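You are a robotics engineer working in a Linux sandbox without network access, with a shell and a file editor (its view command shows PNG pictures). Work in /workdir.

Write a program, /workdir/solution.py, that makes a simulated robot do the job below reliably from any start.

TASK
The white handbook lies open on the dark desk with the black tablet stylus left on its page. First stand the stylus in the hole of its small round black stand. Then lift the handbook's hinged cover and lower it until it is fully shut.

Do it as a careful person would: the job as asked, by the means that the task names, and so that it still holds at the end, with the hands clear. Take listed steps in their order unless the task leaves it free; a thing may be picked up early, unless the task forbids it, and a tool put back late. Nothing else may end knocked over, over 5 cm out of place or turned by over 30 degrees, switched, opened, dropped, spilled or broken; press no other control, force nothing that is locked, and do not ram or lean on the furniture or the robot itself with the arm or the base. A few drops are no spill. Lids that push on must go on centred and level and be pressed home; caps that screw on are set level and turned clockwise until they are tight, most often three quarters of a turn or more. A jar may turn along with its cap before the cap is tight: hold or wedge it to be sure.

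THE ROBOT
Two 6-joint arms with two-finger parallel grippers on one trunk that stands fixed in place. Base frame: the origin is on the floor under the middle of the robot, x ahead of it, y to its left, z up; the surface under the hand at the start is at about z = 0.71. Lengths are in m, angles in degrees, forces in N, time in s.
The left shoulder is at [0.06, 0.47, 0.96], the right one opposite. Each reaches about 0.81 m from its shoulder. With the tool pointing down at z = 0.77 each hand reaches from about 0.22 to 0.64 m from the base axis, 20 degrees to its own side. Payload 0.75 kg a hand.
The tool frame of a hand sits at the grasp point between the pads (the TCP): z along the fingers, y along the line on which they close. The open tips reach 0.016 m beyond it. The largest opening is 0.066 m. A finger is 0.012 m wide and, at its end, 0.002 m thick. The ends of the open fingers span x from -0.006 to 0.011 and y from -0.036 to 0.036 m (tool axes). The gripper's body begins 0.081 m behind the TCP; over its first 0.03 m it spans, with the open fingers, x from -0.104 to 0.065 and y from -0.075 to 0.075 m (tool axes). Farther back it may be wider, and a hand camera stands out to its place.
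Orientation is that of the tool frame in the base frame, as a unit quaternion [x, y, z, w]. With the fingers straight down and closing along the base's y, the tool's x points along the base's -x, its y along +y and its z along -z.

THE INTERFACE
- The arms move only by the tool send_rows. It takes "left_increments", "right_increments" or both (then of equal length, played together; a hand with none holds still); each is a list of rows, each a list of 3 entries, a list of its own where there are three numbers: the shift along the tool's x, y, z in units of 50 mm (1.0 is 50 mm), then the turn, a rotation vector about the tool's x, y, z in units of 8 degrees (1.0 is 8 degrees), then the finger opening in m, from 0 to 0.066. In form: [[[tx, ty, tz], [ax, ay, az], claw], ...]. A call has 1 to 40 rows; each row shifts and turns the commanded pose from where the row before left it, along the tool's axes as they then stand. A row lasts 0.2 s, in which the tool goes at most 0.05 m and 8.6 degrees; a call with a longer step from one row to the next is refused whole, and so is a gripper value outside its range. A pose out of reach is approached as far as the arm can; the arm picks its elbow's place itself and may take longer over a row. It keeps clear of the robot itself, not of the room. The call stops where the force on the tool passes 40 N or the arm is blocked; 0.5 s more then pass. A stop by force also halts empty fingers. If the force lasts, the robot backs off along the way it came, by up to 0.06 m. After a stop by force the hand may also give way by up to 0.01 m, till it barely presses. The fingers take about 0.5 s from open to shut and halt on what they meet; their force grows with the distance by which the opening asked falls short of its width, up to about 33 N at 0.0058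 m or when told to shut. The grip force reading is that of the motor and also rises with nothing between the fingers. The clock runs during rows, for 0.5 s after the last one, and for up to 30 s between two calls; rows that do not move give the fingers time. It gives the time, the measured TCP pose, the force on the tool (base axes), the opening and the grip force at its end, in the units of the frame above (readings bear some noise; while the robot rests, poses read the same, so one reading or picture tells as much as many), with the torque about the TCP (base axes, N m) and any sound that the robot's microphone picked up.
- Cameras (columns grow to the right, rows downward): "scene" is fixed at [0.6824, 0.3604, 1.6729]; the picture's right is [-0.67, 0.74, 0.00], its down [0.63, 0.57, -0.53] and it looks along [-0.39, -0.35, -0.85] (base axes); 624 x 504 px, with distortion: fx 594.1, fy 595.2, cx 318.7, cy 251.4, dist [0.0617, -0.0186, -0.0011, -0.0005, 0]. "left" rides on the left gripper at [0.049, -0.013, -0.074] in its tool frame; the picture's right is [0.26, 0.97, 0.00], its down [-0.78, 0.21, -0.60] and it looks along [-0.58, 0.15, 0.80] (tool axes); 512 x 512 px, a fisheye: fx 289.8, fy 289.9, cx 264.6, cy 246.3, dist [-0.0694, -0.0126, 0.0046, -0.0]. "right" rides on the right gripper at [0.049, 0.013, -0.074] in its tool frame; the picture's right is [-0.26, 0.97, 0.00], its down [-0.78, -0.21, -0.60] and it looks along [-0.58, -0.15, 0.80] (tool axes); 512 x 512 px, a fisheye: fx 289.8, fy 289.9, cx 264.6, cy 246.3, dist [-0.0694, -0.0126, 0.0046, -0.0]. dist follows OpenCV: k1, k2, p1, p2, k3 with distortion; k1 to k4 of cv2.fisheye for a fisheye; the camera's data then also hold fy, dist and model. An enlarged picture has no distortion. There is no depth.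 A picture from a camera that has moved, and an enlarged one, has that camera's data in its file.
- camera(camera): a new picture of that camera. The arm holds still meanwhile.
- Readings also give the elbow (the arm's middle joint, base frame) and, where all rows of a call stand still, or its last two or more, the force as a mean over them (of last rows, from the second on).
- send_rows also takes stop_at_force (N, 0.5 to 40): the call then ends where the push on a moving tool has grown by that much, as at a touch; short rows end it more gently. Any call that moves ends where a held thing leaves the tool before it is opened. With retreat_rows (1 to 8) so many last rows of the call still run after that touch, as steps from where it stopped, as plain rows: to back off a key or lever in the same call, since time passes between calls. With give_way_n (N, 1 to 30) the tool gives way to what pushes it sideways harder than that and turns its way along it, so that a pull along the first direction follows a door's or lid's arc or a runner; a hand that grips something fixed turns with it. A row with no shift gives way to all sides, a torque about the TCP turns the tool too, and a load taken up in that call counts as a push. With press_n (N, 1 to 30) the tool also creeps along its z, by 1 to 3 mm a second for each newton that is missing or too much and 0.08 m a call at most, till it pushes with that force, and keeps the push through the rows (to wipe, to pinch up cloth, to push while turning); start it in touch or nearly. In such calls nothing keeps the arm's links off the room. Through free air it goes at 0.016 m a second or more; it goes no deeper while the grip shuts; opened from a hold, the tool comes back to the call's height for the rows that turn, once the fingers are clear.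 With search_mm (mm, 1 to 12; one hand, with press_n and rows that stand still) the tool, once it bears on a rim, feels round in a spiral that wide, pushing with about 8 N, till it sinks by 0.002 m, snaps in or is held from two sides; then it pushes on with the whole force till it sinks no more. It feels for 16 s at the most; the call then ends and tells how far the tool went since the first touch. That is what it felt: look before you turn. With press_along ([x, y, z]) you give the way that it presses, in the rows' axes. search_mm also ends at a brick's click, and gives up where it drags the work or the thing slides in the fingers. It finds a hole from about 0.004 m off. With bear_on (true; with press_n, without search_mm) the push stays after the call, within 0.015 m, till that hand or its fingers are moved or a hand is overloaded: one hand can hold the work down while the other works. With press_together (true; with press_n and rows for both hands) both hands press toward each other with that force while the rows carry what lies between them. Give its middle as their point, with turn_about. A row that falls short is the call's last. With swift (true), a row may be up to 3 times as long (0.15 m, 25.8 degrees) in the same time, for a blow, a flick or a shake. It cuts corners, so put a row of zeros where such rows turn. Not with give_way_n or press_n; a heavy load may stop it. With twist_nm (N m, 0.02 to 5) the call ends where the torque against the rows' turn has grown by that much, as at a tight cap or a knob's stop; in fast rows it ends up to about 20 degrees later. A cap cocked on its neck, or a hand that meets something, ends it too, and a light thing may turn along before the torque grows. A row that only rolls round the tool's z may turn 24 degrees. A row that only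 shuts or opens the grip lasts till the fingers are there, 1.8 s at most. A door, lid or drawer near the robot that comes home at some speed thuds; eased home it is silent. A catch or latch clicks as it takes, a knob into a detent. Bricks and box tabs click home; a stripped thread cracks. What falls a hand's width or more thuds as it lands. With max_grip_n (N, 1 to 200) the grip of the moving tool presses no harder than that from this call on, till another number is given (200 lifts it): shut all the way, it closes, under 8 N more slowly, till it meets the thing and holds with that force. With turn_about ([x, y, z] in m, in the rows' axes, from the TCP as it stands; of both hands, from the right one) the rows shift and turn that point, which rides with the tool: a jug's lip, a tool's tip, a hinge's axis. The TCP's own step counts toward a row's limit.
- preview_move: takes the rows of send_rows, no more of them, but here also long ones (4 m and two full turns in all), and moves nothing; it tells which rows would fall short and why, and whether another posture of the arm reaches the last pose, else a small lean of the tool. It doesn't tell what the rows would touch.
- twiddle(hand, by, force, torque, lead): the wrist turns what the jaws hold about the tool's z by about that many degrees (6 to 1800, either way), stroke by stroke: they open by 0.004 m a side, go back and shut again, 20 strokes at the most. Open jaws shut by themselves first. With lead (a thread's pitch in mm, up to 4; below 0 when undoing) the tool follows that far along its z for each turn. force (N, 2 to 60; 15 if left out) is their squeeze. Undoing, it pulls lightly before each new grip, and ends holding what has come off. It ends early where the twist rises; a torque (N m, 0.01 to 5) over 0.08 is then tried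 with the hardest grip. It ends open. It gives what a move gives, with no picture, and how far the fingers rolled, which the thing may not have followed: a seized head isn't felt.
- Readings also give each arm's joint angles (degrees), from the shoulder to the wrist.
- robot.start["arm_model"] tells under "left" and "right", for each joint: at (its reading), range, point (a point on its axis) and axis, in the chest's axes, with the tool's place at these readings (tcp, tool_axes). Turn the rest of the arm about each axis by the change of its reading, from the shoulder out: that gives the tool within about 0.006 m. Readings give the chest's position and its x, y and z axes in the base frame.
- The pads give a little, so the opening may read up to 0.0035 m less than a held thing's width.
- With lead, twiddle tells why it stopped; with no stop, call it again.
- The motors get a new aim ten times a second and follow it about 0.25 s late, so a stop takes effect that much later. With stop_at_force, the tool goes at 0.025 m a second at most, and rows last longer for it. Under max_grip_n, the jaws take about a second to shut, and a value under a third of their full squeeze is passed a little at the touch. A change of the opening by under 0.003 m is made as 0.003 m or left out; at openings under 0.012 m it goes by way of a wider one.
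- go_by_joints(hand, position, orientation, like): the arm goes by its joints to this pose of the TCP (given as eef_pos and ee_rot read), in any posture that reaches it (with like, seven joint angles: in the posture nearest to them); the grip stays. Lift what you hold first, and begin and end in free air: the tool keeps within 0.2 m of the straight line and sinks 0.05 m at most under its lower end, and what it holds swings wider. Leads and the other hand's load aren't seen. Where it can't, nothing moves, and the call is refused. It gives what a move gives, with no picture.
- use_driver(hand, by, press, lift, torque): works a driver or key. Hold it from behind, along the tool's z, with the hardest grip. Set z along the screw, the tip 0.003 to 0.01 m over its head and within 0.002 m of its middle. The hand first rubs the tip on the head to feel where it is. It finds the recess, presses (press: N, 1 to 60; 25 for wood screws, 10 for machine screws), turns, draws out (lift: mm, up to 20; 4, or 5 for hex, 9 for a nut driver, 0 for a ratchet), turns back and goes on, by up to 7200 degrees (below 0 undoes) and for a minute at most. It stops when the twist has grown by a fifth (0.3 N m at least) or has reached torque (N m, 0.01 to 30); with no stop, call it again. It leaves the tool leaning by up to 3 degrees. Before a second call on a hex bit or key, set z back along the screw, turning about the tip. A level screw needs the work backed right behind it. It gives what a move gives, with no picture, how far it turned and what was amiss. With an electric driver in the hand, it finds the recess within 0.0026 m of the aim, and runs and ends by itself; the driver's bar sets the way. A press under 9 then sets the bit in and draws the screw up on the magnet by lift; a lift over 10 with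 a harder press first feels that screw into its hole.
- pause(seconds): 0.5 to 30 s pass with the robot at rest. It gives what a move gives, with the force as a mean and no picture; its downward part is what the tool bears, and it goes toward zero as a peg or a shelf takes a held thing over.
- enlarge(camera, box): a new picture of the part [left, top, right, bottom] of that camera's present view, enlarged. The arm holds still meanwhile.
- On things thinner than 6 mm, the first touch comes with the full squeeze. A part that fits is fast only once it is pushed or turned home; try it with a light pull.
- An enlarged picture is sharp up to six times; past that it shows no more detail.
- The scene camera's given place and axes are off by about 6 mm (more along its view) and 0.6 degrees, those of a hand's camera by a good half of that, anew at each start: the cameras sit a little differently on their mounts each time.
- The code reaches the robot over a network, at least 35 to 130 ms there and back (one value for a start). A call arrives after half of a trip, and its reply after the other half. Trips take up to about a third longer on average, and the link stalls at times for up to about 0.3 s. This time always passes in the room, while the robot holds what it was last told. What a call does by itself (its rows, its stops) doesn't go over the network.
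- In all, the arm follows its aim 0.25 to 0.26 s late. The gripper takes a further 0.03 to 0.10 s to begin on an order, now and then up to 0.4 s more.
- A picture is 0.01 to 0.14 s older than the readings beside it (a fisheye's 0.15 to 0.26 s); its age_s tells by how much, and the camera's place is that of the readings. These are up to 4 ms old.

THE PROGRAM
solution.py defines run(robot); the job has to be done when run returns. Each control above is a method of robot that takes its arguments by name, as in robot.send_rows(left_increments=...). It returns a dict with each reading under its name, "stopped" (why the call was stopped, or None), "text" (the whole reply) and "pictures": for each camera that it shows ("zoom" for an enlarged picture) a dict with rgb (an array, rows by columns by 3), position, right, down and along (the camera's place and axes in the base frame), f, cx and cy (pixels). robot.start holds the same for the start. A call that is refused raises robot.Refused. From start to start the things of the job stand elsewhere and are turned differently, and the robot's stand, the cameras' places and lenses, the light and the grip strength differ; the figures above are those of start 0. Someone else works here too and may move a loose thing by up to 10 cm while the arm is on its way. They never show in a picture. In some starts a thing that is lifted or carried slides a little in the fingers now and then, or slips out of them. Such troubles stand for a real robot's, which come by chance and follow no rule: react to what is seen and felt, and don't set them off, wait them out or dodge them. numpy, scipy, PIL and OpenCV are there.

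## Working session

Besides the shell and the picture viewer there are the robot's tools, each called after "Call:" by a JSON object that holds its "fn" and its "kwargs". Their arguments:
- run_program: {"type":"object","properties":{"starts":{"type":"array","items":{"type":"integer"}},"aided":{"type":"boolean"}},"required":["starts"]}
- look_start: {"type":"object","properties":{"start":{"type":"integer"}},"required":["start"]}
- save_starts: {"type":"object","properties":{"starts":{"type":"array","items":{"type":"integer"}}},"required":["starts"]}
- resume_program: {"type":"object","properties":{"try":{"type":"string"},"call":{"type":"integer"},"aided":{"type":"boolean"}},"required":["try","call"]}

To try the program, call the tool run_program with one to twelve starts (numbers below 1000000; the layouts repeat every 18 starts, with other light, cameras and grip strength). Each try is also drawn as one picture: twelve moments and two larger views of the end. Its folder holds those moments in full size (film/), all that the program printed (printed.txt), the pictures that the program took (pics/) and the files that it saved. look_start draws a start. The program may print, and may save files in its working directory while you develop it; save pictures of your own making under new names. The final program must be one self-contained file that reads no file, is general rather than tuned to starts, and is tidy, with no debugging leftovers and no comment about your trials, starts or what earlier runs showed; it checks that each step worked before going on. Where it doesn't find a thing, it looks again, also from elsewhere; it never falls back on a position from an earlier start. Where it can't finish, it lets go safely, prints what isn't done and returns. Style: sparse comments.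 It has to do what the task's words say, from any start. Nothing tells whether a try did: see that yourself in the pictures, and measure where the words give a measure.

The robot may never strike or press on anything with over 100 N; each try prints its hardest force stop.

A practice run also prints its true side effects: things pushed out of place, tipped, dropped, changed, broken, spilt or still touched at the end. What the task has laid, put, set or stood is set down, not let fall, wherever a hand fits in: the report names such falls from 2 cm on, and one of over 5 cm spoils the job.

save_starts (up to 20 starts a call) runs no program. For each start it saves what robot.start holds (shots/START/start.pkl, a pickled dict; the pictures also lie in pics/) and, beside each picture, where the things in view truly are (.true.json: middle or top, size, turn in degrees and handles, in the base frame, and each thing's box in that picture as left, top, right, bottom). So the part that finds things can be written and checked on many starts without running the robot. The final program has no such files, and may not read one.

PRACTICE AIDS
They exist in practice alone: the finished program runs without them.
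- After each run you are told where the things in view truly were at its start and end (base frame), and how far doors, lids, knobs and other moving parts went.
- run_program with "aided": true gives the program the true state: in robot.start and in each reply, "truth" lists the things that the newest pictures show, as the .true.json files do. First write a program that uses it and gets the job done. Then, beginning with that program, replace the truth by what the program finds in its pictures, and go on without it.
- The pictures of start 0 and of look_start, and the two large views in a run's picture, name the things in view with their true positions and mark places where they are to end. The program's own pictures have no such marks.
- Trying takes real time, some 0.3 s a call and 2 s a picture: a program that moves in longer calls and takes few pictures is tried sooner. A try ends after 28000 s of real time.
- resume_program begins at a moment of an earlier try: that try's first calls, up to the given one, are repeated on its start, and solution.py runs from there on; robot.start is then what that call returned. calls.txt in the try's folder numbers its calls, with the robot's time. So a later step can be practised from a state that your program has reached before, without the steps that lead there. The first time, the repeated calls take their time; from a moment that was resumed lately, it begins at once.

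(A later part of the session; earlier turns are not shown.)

Call:
{"fn": "run_program", "kwargs": {"starts": [15,16,7], "aided": true}}

```text
start 15: the program ran to its end; ended at 246 s after 170 calls; force stops 0; side effects: none; picture: runs/016_start15/film.png
truly, at the start (base frame, m): stylus middle [0.294, -0.087, 0.73], turned -90.0 degrees; pen stand middle [0.389, -0.239, 0.723], turned -158.0 degrees; handbook cover middle [0.34, 0.169, 0.744], turned to 170.0 degrees (shut 0.0, open 170.0); handbook middle [0.34, -0.05, 0.717], turned -90.0 degrees; felt cleaning block middle [0.51, 0.15, 0.726], turned -78.0 degrees
truly, at the end (base frame, m): stylus middle [0.39, -0.244, 0.79], turned -169.0 degrees; pen stand middle [0.389, -0.238, 0.723], turned -158.0 degrees; handbook cover middle [0.34, -0.051, 0.725], turned to -0.0 degrees (shut 0.0, open 170.0); test button middle [0.532, 0.285, 0.746], slid to -0.0 (shut 0.0, open 0.002); felt cleaning block middle [0.51, 0.15, 0.726], turned -78.0 degrees; cord tester middle [0.55, 0.285, 0.726], turned -90.0 degrees; low d piano key middle [0.525, -0.195, 0.734], turned to -0.0 degrees (shut 0.0, open 4.0); low g piano key middle [0.534, -0.258, 0.734], turned to -0.0 degrees (shut 0.0, open 4.0); low e piano key middle [0.533, -0.217, 0.734], turned to -0.0 degrees (shut 0.0, open 4.0); low f piano key middle [0.535, -0.235, 0.734], turned to -0.0 degrees (shut 0.0, open 4.0); low a piano key middle [0.537, -0.28, 0.734], turned to -0.0 degrees (shut 0.0, open 4.0); low c piano key middle [0.526, -0.172, 0.734], turned to -0.0 degrees (shut 0.0, open 4.0); low d sharp piano key middle [0.551, -0.202, 0.739], turned to -0.0 degrees (shut 0.0, open 4.0); low f sharp piano key middle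 [0.557, -0.244, 0.739], turned to -0.0 degrees (shut 0.0, open 4.0); low b piano key middle [0.545, -0.301, 0.734], turned to -0.0 degrees (shut 0.0, open 4.0); low c sharp piano key middle [0.548, -0.181, 0.739], turned to -0.0 degrees (shut 0.0, open 4.0)
truly, parts that move: handbook cover turns from 0 (shut) to 170 (open) degrees: 170 at the start, -0 to 170 on the way, -0 at the end; test button slides from 0 (shut) to 2 (open) mm: -0 at the start, -0 to -0 on the way, -0 at the end; ctrl key slides from 0 (shut) to 2 (open) mm: -0 at the start, -0 to -0 on the way, -0 at the end; low c piano key turns from 0 (shut) to 4 (open) degrees: -0 at the start, -0 to -0 on the way, -0 at the end; fn key slides from 0 (shut) to 2 (open) mm: -0 at the start, -0 to -0 on the way, -0 at the end; shift key slides from 0 (shut) to 2 (open) mm: -0 at the start, -0 to -0 on the way, -0 at the end; caps key slides from 0 (shut) to 2 (open) mm: -0 at the start, -0 to -0 on the way, -0 at the end; low d piano key turns from 0 (shut) to 4 (open) degrees: -0 at the start, -0 to -0 on the way, -0 at the end
NOTE 215.0 heard thud

start 16: the program ran to its end; ended at 224 s after 166 calls; force stops 0; side effects: none; picture: runs/016_start16/film.png
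truly, at the start (base frame, m): stylus middle [0.344, -0.038, 0.73], turned -90.0 degrees; pen stand middle [0.431, -0.332, 0.723], turned -155.0 degrees; handbook cover middle [0.39, 0.219, 0.744], turned to 170.0 degrees (shut 0.0, open 170.0); handbook middle [0.39, 0.0, 0.717], turned -90.0 degrees; low d piano key middle [0.575, -0.145, 0.734], turned to -0.0 degrees (shut 0.0, open 4.0); low g piano key middle [0.584, -0.208, 0.734], turned to -0.0 degrees (shut 0.0, open 4.0); low e piano key middle [0.583, -0.167, 0.734], turned to -0.0 degrees (shut 0.0, open 4.0); low f piano key middle [0.585, -0.185, 0.734], turned to -0.0 degrees (shut 0.0, open 4.0); low a piano key middle [0.587, -0.23, 0.734], turned to -0.0 degrees (shut 0.0, open 4.0); low c piano key middle [0.576, -0.122, 0.734], turned to -0.0 degrees (shut 0.0, open 4.0); low d sharp piano key middle [0.601, -0.152, 0.739], turned to -0.0 degrees (shut 0.0, open 4.0); low b piano key middle [0.595, -0.252, 0.734], turned to -0.0 degrees (shut 0.0, open 4.0); low f sharp piano key middle [0.607, -0.194, 0.739], turned to -0.0 degrees (shut 0.0, open 4.0); low c sharp piano key middle [0.598, -0.131, 0.739], turned to -0.0 degrees (shut 0.0, open 4.0); low g sharp piano key middle [0.61, -0.215, 0.739], turned to -0.0 degrees (shut 0.0, open 4.0); high c piano key middle [0.598, -0.27, 0.734], turned to -0.0 degrees (shut 0.0, open 4.0)
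truly, at the end (base frame, m): stylus middle [0.429, -0.337, 0.79], turned -173.0 degrees; pen stand middle [0.43, -0.332, 0.723], turned -155.0 degrees; handbook cover middle [0.39, -0.002, 0.725], turned to -0.0 degrees (shut 0.0, open 170.0); felt cleaning block middle [0.56, 0.2, 0.726], turned -78.0 degrees; test button middle [0.582, 0.335, 0.746], slid to -0.0 (shut 0.0, open 0.002); low g piano key middle [0.584, -0.208, 0.734], turned to -0.0 degrees (shut 0.0, open 4.0); low a piano key middle [0.587, -0.23, 0.734], turned to -0.0 degrees (shut 0.0, open 4.0); low f piano key middle [0.585, -0.185, 0.734], turned to -0.0 degrees (shut 0.0, open 4.0); low b piano key middle [0.595, -0.252, 0.734], turned to -0.0 degrees (shut 0.0, open 4.0); low e piano key middle [0.583, -0.167, 0.734], turned to -0.0 degrees (shut 0.0, open 4.0); low d piano key middle [0.575, -0.145, 0.734], turned to -0.0 degrees (shut 0.0, open 4.0); high c piano key middle [0.598, -0.27, 0.734], turned to -0.0 degrees (shut 0.0, open 4.0); high d piano key middle [0.596, -0.293, 0.734], turned to -0.0 degrees (shut 0.0, open 4.0); low c piano key middle [0.576, -0.122, 0.734], turned to -0.0 degrees (shut 0.0, open 4.0); low g sharp piano key middle [0.61, -0.215, 0.739], turned to -0.0 degrees (shut 0.0, open 4.0); low f sharp piano key middle [0.607, -0.194, 0.739], turned to -0.0 degrees (shut 0.0, open 4.0)
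truly, parts that move: handbook cover turns from 0 (shut) to 170 (open) degrees: 170 at the start, -0 to 170 on the way, -0 at the end; low d piano key turns from 0 (shut) to 4 (open) degrees: -0 at the start, -0 to -0 on the way, -0 at the end; low g piano key turns from 0 (shut) to 4 (open) degrees: -0 at the start, -0 to -0 on the way, -0 at the end; low e piano key turns from 0 (shut) to 4 (open) degrees: -0 at the start, -0 to -0 on the way, -0 at the end; low f piano key turns from 0 (shut) to 4 (open) degrees: -0 at the start, -0 to -0 on the way, -0 at the end; low a piano key turns from 0 (shut) to 4 (open) degrees: -0 at the start, -0 to -0 on the way, -0 at the end; low c piano key turns from 0 (shut) to 4 (open) degrees: -0 at the start, -0 to -0 on the way, -0 at the end; low d sharp piano key turns from 0 (shut) to 4 (open) degrees: -0 at the start, -0 to -0 on the way, -0 at the end

start 7: the program ran to its end; ended at 263 s after 194 calls; force stops 0; side effects: none; picture: runs/016_start7/film.png
truly, at the start (base frame, m): stylus middle [0.294, -0.038, 0.73], turned -90.0 degrees; pen stand middle [0.241, -0.258, 0.723], turned 82.0 degrees; handbook cover middle [0.34, 0.219, 0.744], turned to 170.0 degrees (shut 0.0, open 170.0); handbook middle [0.34, 0.0, 0.717], turned -90.0 degrees; low c piano key middle [0.526, -0.122, 0.734], turned to -0.0 degrees (shut 0.0, open 4.0); low d piano key middle [0.525, -0.145, 0.734], turned to -0.0 degrees (shut 0.0, open 4.0); low e piano key middle [0.533, -0.167, 0.734], turned to -0.0 degrees (shut 0.0, open 4.0); low c sharp piano key middle [0.548, -0.131, 0.739], turned to -0.0 degrees (shut 0.0, open 4.0); low f piano key middle [0.535, -0.185, 0.734], turned to -0.0 degrees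 (shut 0.0, open 4.0); low d sharp piano key middle [0.551, -0.152, 0.739], turned to -0.0 degrees (shut 0.0, open 4.0); low g piano key middle [0.534, -0.208, 0.734], turned to -0.0 degrees (shut 0.0, open 4.0); low f sharp piano key middle [0.557, -0.194, 0.739], turned to -0.0 degrees (shut 0.0, open 4.0); low a piano key middle [0.537, -0.23, 0.734], turned to -0.0 degrees (shut 0.0, open 4.0); low g sharp piano key middle [0.56, -0.215, 0.739], turned to -0.0 degrees (shut 0.0, open 4.0); low b piano key middle [0.545, -0.252, 0.734], turned to -0.0 degrees (shut 0.0, open 4.0); low a sharp piano key middle [0.563, -0.237, 0.739], turned to -0.0 degrees (shut 0.0, open 4.0)
truly, at the end (base frame, m): stylus middle [0.237, -0.264, 0.79], turned -95.0 degrees; pen stand middle [0.241, -0.258, 0.723], turned 83.0 degrees; handbook cover middle [0.34, -0.001, 0.725], turned to -0.0 degrees (shut 0.0, open 170.0); felt cleaning block middle [0.51, 0.2, 0.726], turned -78.0 degrees; test button middle [0.532, 0.335, 0.746], slid to -0.0 (shut 0.0, open 0.002); low a piano key middle [0.537, -0.23, 0.734], turned to -0.0 degrees (shut 0.0, open 4.0); low g piano key middle [0.534, -0.208, 0.734], turned to -0.0 degrees (shut 0.0, open 4.0); low b piano key middle [0.545, -0.252, 0.734], turned to -0.0 degrees (shut 0.0, open 4.0); low f piano key middle [0.535, -0.185, 0.734], turned to -0.0 degrees (shut 0.0, open 4.0); high c piano key middle [0.548, -0.27, 0.734], turned to -0.0 degrees (shut 0.0, open 4.0); low e piano key middle [0.533, -0.167, 0.734], turned to -0.0 degrees (shut 0.0, open 4.0); high d piano key middle [0.546, -0.293, 0.734], turned to -0.0 degrees (shut 0.0, open 4.0); cord tester middle [0.55, 0.335, 0.726], turned -90.0 degrees; low d piano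 key middle [0.525, -0.145, 0.734], turned to -0.0 degrees (shut 0.0, open 4.0); low g sharp piano key middle [0.56, -0.215, 0.739], turned to -0.0 degrees (shut 0.0, open 4.0); low a sharp piano key middle [0.563, -0.237, 0.739], turned to -0.0 degrees (shut 0.0, open 4.0)
truly, parts that move: handbook cover turns from 0 (shut) to 170 (open) degrees: 170 at the start, -0 to 170 on the way, -0 at the end; low c piano key turns from 0 (shut) to 4 (open) degrees: -0 at the start, -0 to -0 on the way, -0 at the end; low d piano key turns from 0 (shut) to 4 (open) degrees: -0 at the start, -0 to -0 on the way, -0 at the end; low e piano key turns from 0 (shut) to 4 (open) degrees: -0 at the start, -0 to -0 on the way, -0 at the end; low c sharp piano key turns from 0 (shut) to 4 (open) degrees: -0 at the start, -0 to -0 on the way, -0 at the end; low f piano key turns from 0 (shut) to 4 (open) degrees: -0 at the start, -0 to -0 on the way, -0 at the end; low d sharp piano key turns from 0 (shut) to 4 (open) degrees: -0 at the start, -0 to -0 on the way, -0 at the end; low g piano key turns from 0 (shut) to 4 (open) degrees: -0 at the start, -0 to -0 on the way, -0 at the end
```

```bash
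cd /workdir && cat runs/016_start16/log.txt; echo; grep -v "^\[.*localise\|^lift\|^lower" runs/016_start7/log.txt
```

```text
[1]book [395.4  -3.8  -0.4] [21 24 19 22 22 24] t=None handbook [[0.39, 0.0, 0.717], -90.0, 0]
[2]   mount left [-1.  -0.2  1.4] 57
[3]   localise left [ 6.2 -1.7 -4.5] [ 2.5 -1.5 -2.7] [ 0  6  0 23 20 11] err [ 8.7 -0.8 -2.7] [ 2.5 -1.5 -2.7] 
[4]   mount right [ 8.9  5.2 -6.4] 55
[5]   localise right [ 1.8 -0.3 -3.2] [ 0.6 -2.7  0.6] [16 21 16  7  0  0] err [ 5.6  1.2 -0.7] [ 0.6 -2.7  0.6] 
[6]book [395.3  -3.8  -0.4] [19 24 23 20 22 24] t=18.5 handbook [[0.39, 0.0, 0.717], -90.0, 0]
[7]   stand [ 435.  -334.9  710. ] hole 1.0 21 31 9
stand [ 435.  -334.9  710. ] t=18.5 pen stand [[0.431, -0.332, 0.723], -155.0, 0]
[8][9]   lying [(array([348. , -41.1, 729.5]), 180, 0.34), (array([352.1, -40.5, 729.5]), 0, 0.77)]
stylus [352.1 -40.5 729.5] 0 t=18.5 stylus [[0.344, -0.038, 0.73], -90.0, 91]
grasp (0.07500000000000001, 35.0)
[10]   localise right [-6.3 -0.   4.5] [0.6 0.8 1.9] [22  8 16  0 15  0] err [-0.6  4.5  2.4] [ 1.3 -1.9  2.5] 
[11]   sight [0.3 1.6 1.1] [-0.1  0.5 -0. ] [ 0.1 -1.  -0.1] [ 0.   0.  -0.3] 53 0.84 p [349.1 -41.7 777.6] t=26.4 stylus [[0.344, -0.038, 0.73], -90.0, 91]
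[12]   sight [-0.6  0.3  0.1] [-0.1  0.2 -0. ] [ 1.5  0.3 -0.1] [-0.  -0.  -0.2] 44 0.81 p [352.5 -41.  759.2] t=27.7 stylus [[0.344, -0.038, 0.73], -90.0, 91]
[13]   sight [-0.4  0.9  0.4] [0.2 0.2 0.2] [ 2.2  0.4 -0.1] [-0.  -0.1  0.3] 35 0.74 p [353.7 -41.8 743.4] t=32.7 stylus [[0.344, -0.038, 0.73], -90.0, 91]
   miss [ 2.6 -0.4  0.3]
   gripped 0.0099 t=36.4 stylus [[0.344, -0.042, 0.762], -91.0, 91]
[14]   localise right [-3.  -4.6 -2.2] [-5.2  0.4 -2.3] [16 13 21 14  6  0] err [-4.3 -4.4 -2.1] [-4.  -0.4  0.3] 
[15]   stand [ 434.8 -334.9  709.8] hole 1.0 21 32 14
[16]   upright [ 0.8  1.5 -0.9] 0.91 10 6
[17]   localise left [-0.1 -0.1 -1.2] [-0.6  0.1  2.2] [24 16 24  0  6  0] err [10.6 -0.2 -3.3] [ 2.  -1.5 -0.5] 
[18]   stand [ 435.  -334.7  710.5] hole 1.0 24 36 14
[19]   upright [ 2.  -0.2 -2.8] 0.75 9 4
   triangulate [0.1 1.5 1.7] [ 0.2 -0.1  0.2] [-0.1  0.   0.2 -0.1  0.  -0.2] 0.99
aim [ 3.3  1.2 65.8] [ 0.4 -0.1] middle [  3.8   1.  142.3] t=53.6 stylus [[0.434, -0.331, 0.856], -173.0, 1] pen stand [[0.431, -0.332, 0.723], -155.0, 0]
[20]   stand [ 434.8 -334.9  709.9] hole 1.0 19 31 11
[21]   upright [-0.  -0.   0.2] 0.88 9 6
[22]   localise left [-0.3 -0.4  0.2] [-0.1 -0.1  0. ] [24 15 24  0  6  0] err [10.4 -0.7 -3. ] [ 1.9 -1.6 -0.5] 
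[23]   stand [ 434.5 -334.2  710.3] hole 1.0 24 37 10
[24]   upright [ 0.2 -0.9 -1.1] 0.78 11 4
   triangulate [-0.  -0.3  0.2] [-0.1 -0.2 -0.1] [-0.1  0.   0.1 -0.1  0.  -0.1] 0.99
aim [ 1.8  1.2 57.9] [-0.4  0. ] middle [  1.2   1.2 134.4] t=55.4 stylus [[0.432, -0.331, 0.848], -172.0, 1] pen stand [[0.431, -0.332, 0.723], -155.0, 0]
sunk [ 1.3  0.6 -0.4] 0.0099 t=73.7 stylus [[0.431, -0.333, 0.79], -173.0, 1] pen stand [[0.43, -0.332, 0.723], -155.0, 0]
released t=78.6 stylus [[0.429, -0.337, 0.79], -173.0, 5] pen stand [[0.43, -0.332, 0.723], -155.0, 0]
[25]   upright [0.6 2.  3.1] 0.63 7 2
[26]   localise left [-0.6 -1.4 -1. ] [ 0.5 -0.2 -0.7] [24 24 24  4 11  0] err [ 9.3 -1.8 -4.4] [ 2.4 -1.8 -1.2] 
[27]   upright [  0.5  -0.6 -10.5] 0.72 8 0
cover 1.0 0.27 [10. 10. 10.] t=105.3 handbook cover [[0.39, 0.219, 0.744], 170.0]
[28]book [395.4  -4.2  -0.3] [23 21 22 20 22 24] t=105.3 handbook [[0.39, -0.001, 0.717], -90.0, 0]
   cover plan 0.075 -0.015 -10.0 room 23 gap 0.04
[29]   localise left [-5.2 -3.7 -2.9] [-0.3  2.2 -2.2] [24 22 22  0 15  0] err [ 0.1 -7.5 -8.8] [ 2.1  0.3 -3.4] 
[30]   localise left [ 0.2 -0.1 -0.7] [-0.1 -0.  -0.1] [23  9 24  0 20  0] err [ 0.1 -7.8 -9.4] [ 2.   0.3 -3.5] 
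[31]   localise left [ 2.6 -3.9  2.1] [-0.2  0.9 -0.2] [21  0 23  0 24 15] err [  1.7 -12.1  -7.7] [ 1.7  1.1 -3.8] 
[32]   localise left [-0.7 -0.1  2.2] [-0.4 -0.1 -0.3] [21  0 24  0 24 13] err [  0.8 -12.8  -5.1] [ 1.3  1.1 -4.1] 
[33]   localise right [ 1.6 -1.6 -4.6] [ 2.1 -1.   0.1] [11 22 20  4 24 22] err [-1.7 -3.6 -4.3] [-1.9 -1.4  0.4] 
[34]   localise right [-1.8  0.1 -0.4] [ 0.2 -0.1  0.2] [14 18 19  0 24 21] err [-3.5 -3.2 -4.5] [-1.7 -1.5  0.6] 
[35]   localise right [3.5 2.2 1.4] [ 1.4 -1.  -1.2] [ 3 13  0 24 24 24] err [ 1.9 -0.6 -1. ] [-0.3 -2.5 -0.6] 
[36]   localise right [0.4 0.7 0.4] [-0.  0.  0.] [ 4 14  0 22 24 23] err [ 2.3  0.2 -0.7] [-0.3 -2.5 -0.6] 
[37]   localise left [-0.6  0.5  0.4] [0.  0.  0.1] [20  0 24  0 24 13] err [  0.3 -12.1  -4.7] [ 1.3  1.1 -4. ] 
lift 171 [ 0.1 -0.2  0.7] t=139.0 handbook cover [[0.39, 0.218, 0.749], 167.8]
lift 164 [-1.5 -0.8 -0.9] t=140.6 handbook cover [[0.39, 0.215, 0.76], 161.5]
lift 157 [-0.5  0.5 -0.2] t=141.9 handbook cover [[0.39, 0.21, 0.771], 155.4]
lift 150 [ 1.1 -2.   2.2] t=143.3 handbook cover [[0.39, 0.205, 0.781], 149.8]
lift 143 [3.  1.6 1. ] t=144.8 handbook cover [[0.39, 0.197, 0.793], 142.1]
lift 136 [-0.5 -1.5 -0.9] t=146.4 handbook cover [[0.39, 0.188, 0.803], 135.3]
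lift 129 [-0.6  0.1  1.1] t=148.0 handbook cover [[0.39, 0.178, 0.812], 128.3]
lift 122 [-0.5 -0.7  0.7] t=149.5 handbook cover [[0.39, 0.167, 0.82], 121.3]
lift 115 [-0.5  0.4  0.4] t=151.1 handbook cover [[0.39, 0.154, 0.827], 113.9]
lift 108 [-0.2 -0.8 -3.5] t=152.5 handbook cover [[0.39, 0.142, 0.831], 106.9]
lift 101 [-1.6  1.3 -1.4] t=156.1 handbook cover [[0.39, 0.128, 0.835], 99.7]
lift 94 [-0.2  0.8  1. ] t=158.4 handbook cover [[0.39, 0.115, 0.836], 93.1]
lift 87 [ 0.3 -1.  -1.2] t=159.7 handbook cover [[0.39, 0.103, 0.836], 86.7]
cover -0.02 0.38 [10. 10. 10.] t=159.7 handbook cover [[0.39, 0.103, 0.836], 86.7]
over left 83 t=161.4 handbook cover [[0.39, 0.077, 0.831], 72.9]
over left 78 t=162.9 handbook cover [[0.39, 0.077, 0.831], 72.9]
over right 67 t=166.1 handbook cover [[0.39, 0.066, 0.827], 66.7]
over left 73 t=167.6 handbook cover [[0.39, 0.066, 0.827], 66.7]
lower 66 [-0.  -0.8 -0.9] t=170.6 handbook cover [[0.39, 0.065, 0.827], 66.6]
lower 59 [ 0.2  0.3 -1.3] t=172.1 handbook cover [[0.39, 0.053, 0.821], 59.3]
lower 52 [ 0.  -0.9 -1. ] t=173.7 handbook cover [[0.39, 0.042, 0.813], 52.5]
lower 45 [-0.   0.5 -1.1] t=175.3 handbook cover [[0.39, 0.031, 0.804], 45.2]
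lower 38 [-0.   1.1  0.4] t=179.7 handbook cover [[0.39, 0.022, 0.794], 38.0]
lower 31 [ 0.9 -2.9 -0.6] t=181.1 handbook cover [[0.39, 0.016, 0.785], 32.4]
lower 24 [-0.1 -0.5 -0.1] t=182.7 handbook cover [[0.39, 0.009, 0.773], 25.7]
lower 17 [-1.3 -0.1  0.9] t=184.0 handbook cover [[0.39, 0.005, 0.762], 19.3]
lower 10 [ 0.4 -0.3  0.1] t=185.4 handbook cover [[0.39, 0.001, 0.751], 13.4]
lower 6 [-0.2  0.1  0.2] t=187.2 handbook cover [[0.39, 0.0, 0.744], 9.9]
lower 3.5 [-0.5 -0.3 -0.5] t=188.5 handbook cover [[0.39, -0.001, 0.74], 7.5]
lower 2 [-0.4 -0.  -0.1] t=189.9 handbook cover [[0.39, -0.001, 0.735], 5.1]
lower 1 [ 0.3 -0.4  0.4] t=191.2 handbook cover [[0.39, -0.001, 0.731], 3.0]
lower 0.4 [-0.7  0.1 -0.6] t=192.4 handbook cover [[0.39, -0.002, 0.728], 1.7]
lower 0.2 [0.6 0.1 1.6] t=193.8 handbook cover [[0.39, -0.002, 0.725], -0.0]
lower 0.2 [1.2 0.3 0.8] t=199.7 handbook cover [[0.39, -0.002, 0.725], -0.0]
lower 0.4 [ 0.9  0.1 -0.5] t=202.4 handbook cover [[0.39, -0.002, 0.725], -0.0]
cover 0.05 1.0 [ 9.1 10.  10. ] t=211.1 handbook cover [[0.39, -0.002, 0.725], -0.0]
[38]   upright [0.1 1.7 3.8] 0.7 8 4
[39]   localise left [2.1 1.2 1.8] [ 0.6 -2.5  2.5] [14 22 24  0  0  0] err [ 7.5 -5.  -7.2] [ 2.6 -2.1 -1. ] 
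[40]   upright [ 0.9 -1.1 -7. ] 0.72 8 1

[1]book [338.2  -6.    0.4] [24 22 24 21 21 24] t=None handbook [[0.34, 0.0, 0.717], -90.0, 0]
[2]   mount left [ 2.8  0.3 -1. ] 55
[4]   mount right [ 0.3 -3.5  1.5] 56
[6]book [338.2  -6.    0.4] [24 22 24 23 19 24] t=20.0 
[7]   stand [ 241.7 -265.2  710. ] hole 1.0 22 38 11
stand [ 241.7 -265.2  710. ] t=20.0 pen stand [[0.241, -0.258, 0.723], 82.0, 0]
[8][9]   lying [(array([290.6, -44.4, 729.5]), -179, 0.36), (array([295.8, -44.4, 729.5]), 1, 0.77)]
stylus [295.8 -44.4 729.5] 1 t=20.0 stylus [[0.294, -0.038, 0.73], -90.0, 91]
grasp (0.055, 35.0)
[11]   sight [-0.3  0.6  0.1] [ 0.   0.  -0.1] [-0.   0.2 -0. ] [-0.   0.  -0.4] 36 0.68 p [315.6 -41.1 781.1] t=28.4 stylus [[0.294, -0.038, 0.73], -90.0, 91]
[12]   sight [-0.   0.6  0.5] [ 0.4 -0.3 -0.2] [ 0.6  0.  -0. ] [ 0.  -0.  -0.1] 23 0.66 p [315.8 -44.4 758.9] t=37.2 stylus [[0.294, -0.038, 0.73], -90.0, 91]
[13]   sight [ 0.3 -0.2  0.2] [-0.4  0.4  0. ] [1.7 0.3 0. ] [ 0.  -0.2 -0.1] 17 0.61 p [316.3 -45.2 743.7] t=45.6 stylus [[0.294, -0.038, 0.73], -90.0, 91]
   miss [1.4 1.8 0.6]
   gripped 0.0098 t=49.5 stylus [[0.292, -0.042, 0.763], -91.0, 90]
[15]   stand [ 242.1 -267.3  710.1] hole 0.19 6 3 2
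[17]   stand [ 241.9 -265.5  709.7] hole 1.0 23 24 9
[18]   upright [-0.2 -1.1 -1.2] 0.87 12 2
[20]   stand [ 242.2 -265.3  709.9] hole 1.0 23 17 10
[21]   upright [-1.3 -0.4  1.2] 0.77 11 2
   triangulate [ 3.2 -0.   0.2] [-1.4 -0.7 -2. ] [-0.1  0.2 -0.3  0.1 -0.1  0.3] 0.28
[23]   stand [ 241.7 -264.1  709.9] hole 1.0 21 10 11
[24]   upright [-2.1 -0.1  1.4] 0.87 12 4
   triangulate [ 3.  -0.9 -0.3] [-2.4  0.4 -3.5] [-0.1  0.2 -0.3  0.1 -0.1  0.3] 0.61
aim [-3.4  3.7 67.5] [-0.5 -4.3] middle [ -4.1  -2.1 143.8] t=69.2 stylus [[0.237, -0.259, 0.858], -94.0, 5] pen stand [[0.241, -0.258, 0.723], 82.0, 0]
[25]   stand [ 240.9 -262.4  710.1] hole 0.47 5 5 4
[27]   stand [ 241.  -263.9  710.2] hole 1.0 20 11 11
[28]   upright [-0.6 -0.3 -1.1] 0.64 9 4
[30]   stand [ 242.  -265.4  710.2] hole 1.0 19 25 9
[31]   upright [ 0.3 -0.3 -1.3] 0.82 10 3
   triangulate [-0.   1.1  0. ] [0.4 0.5 0.5] [ 0.  0. -0.  0. -0.  0.] 0.64
aim [ 0.3  0.7 56.9] [0.6 0.1] middle [  1.1   0.8 133.4] t=75.0 stylus [[0.242, -0.258, 0.847], -93.0, 0] pen stand [[0.241, -0.258, 0.723], 82.0, 0]
sunk [ 0.4  0.6 -0.5] 0.0096 t=94.3 stylus [[0.241, -0.258, 0.79], -93.0, 1] pen stand [[0.241, -0.258, 0.723], 83.0, 0]
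released t=99.4 stylus [[0.237, -0.264, 0.79], -95.0, 7] pen stand [[0.241, -0.258, 0.723], 83.0, 0]
[32]   upright [-0.7  2.1 -7. ] 0.65 8 2
[34]   upright [ 0.4 -1.7  6.5] 0.69 10 6
cover 1.0 0.43 [10. 10. 10.] t=124.5 handbook cover [[0.34, 0.219, 0.744], 170.0]
[35]book [338.2  -6.    0.4] [24 23 24 23 20 24] t=124.5 
   cover plan 0.075 -0.015 0.0 room 28 gap 0.041
cover 0.1 0.34 [10.   9.8 10. ] t=179.1 handbook cover [[0.34, 0.104, 0.836], 87.2]
over left 83 t=180.7 handbook cover [[0.34, 0.077, 0.831], 72.6]
over left 78 t=182.3 handbook cover [[0.34, 0.077, 0.831], 72.6]
over right 67 t=186.7 handbook cover [[0.34, 0.066, 0.827], 66.4]
over left 73 t=188.3 handbook cover [[0.34, 0.066, 0.827], 66.6]
   reach right 7 [ 0.3 -0.4  0.5]
   reach right 8 [ 0.2 -0.7 -1.6]
cover 0.0 1.0 [ 6.6 10.  10. ] t=249.3 handbook cover [[0.34, -0.001, 0.725], -0.0]
[45]   upright [ 0.   2.2 -6.8] 0.63 7 2
[47]   upright [ 0.7 -1.9  6.5] 0.69 10 5
```

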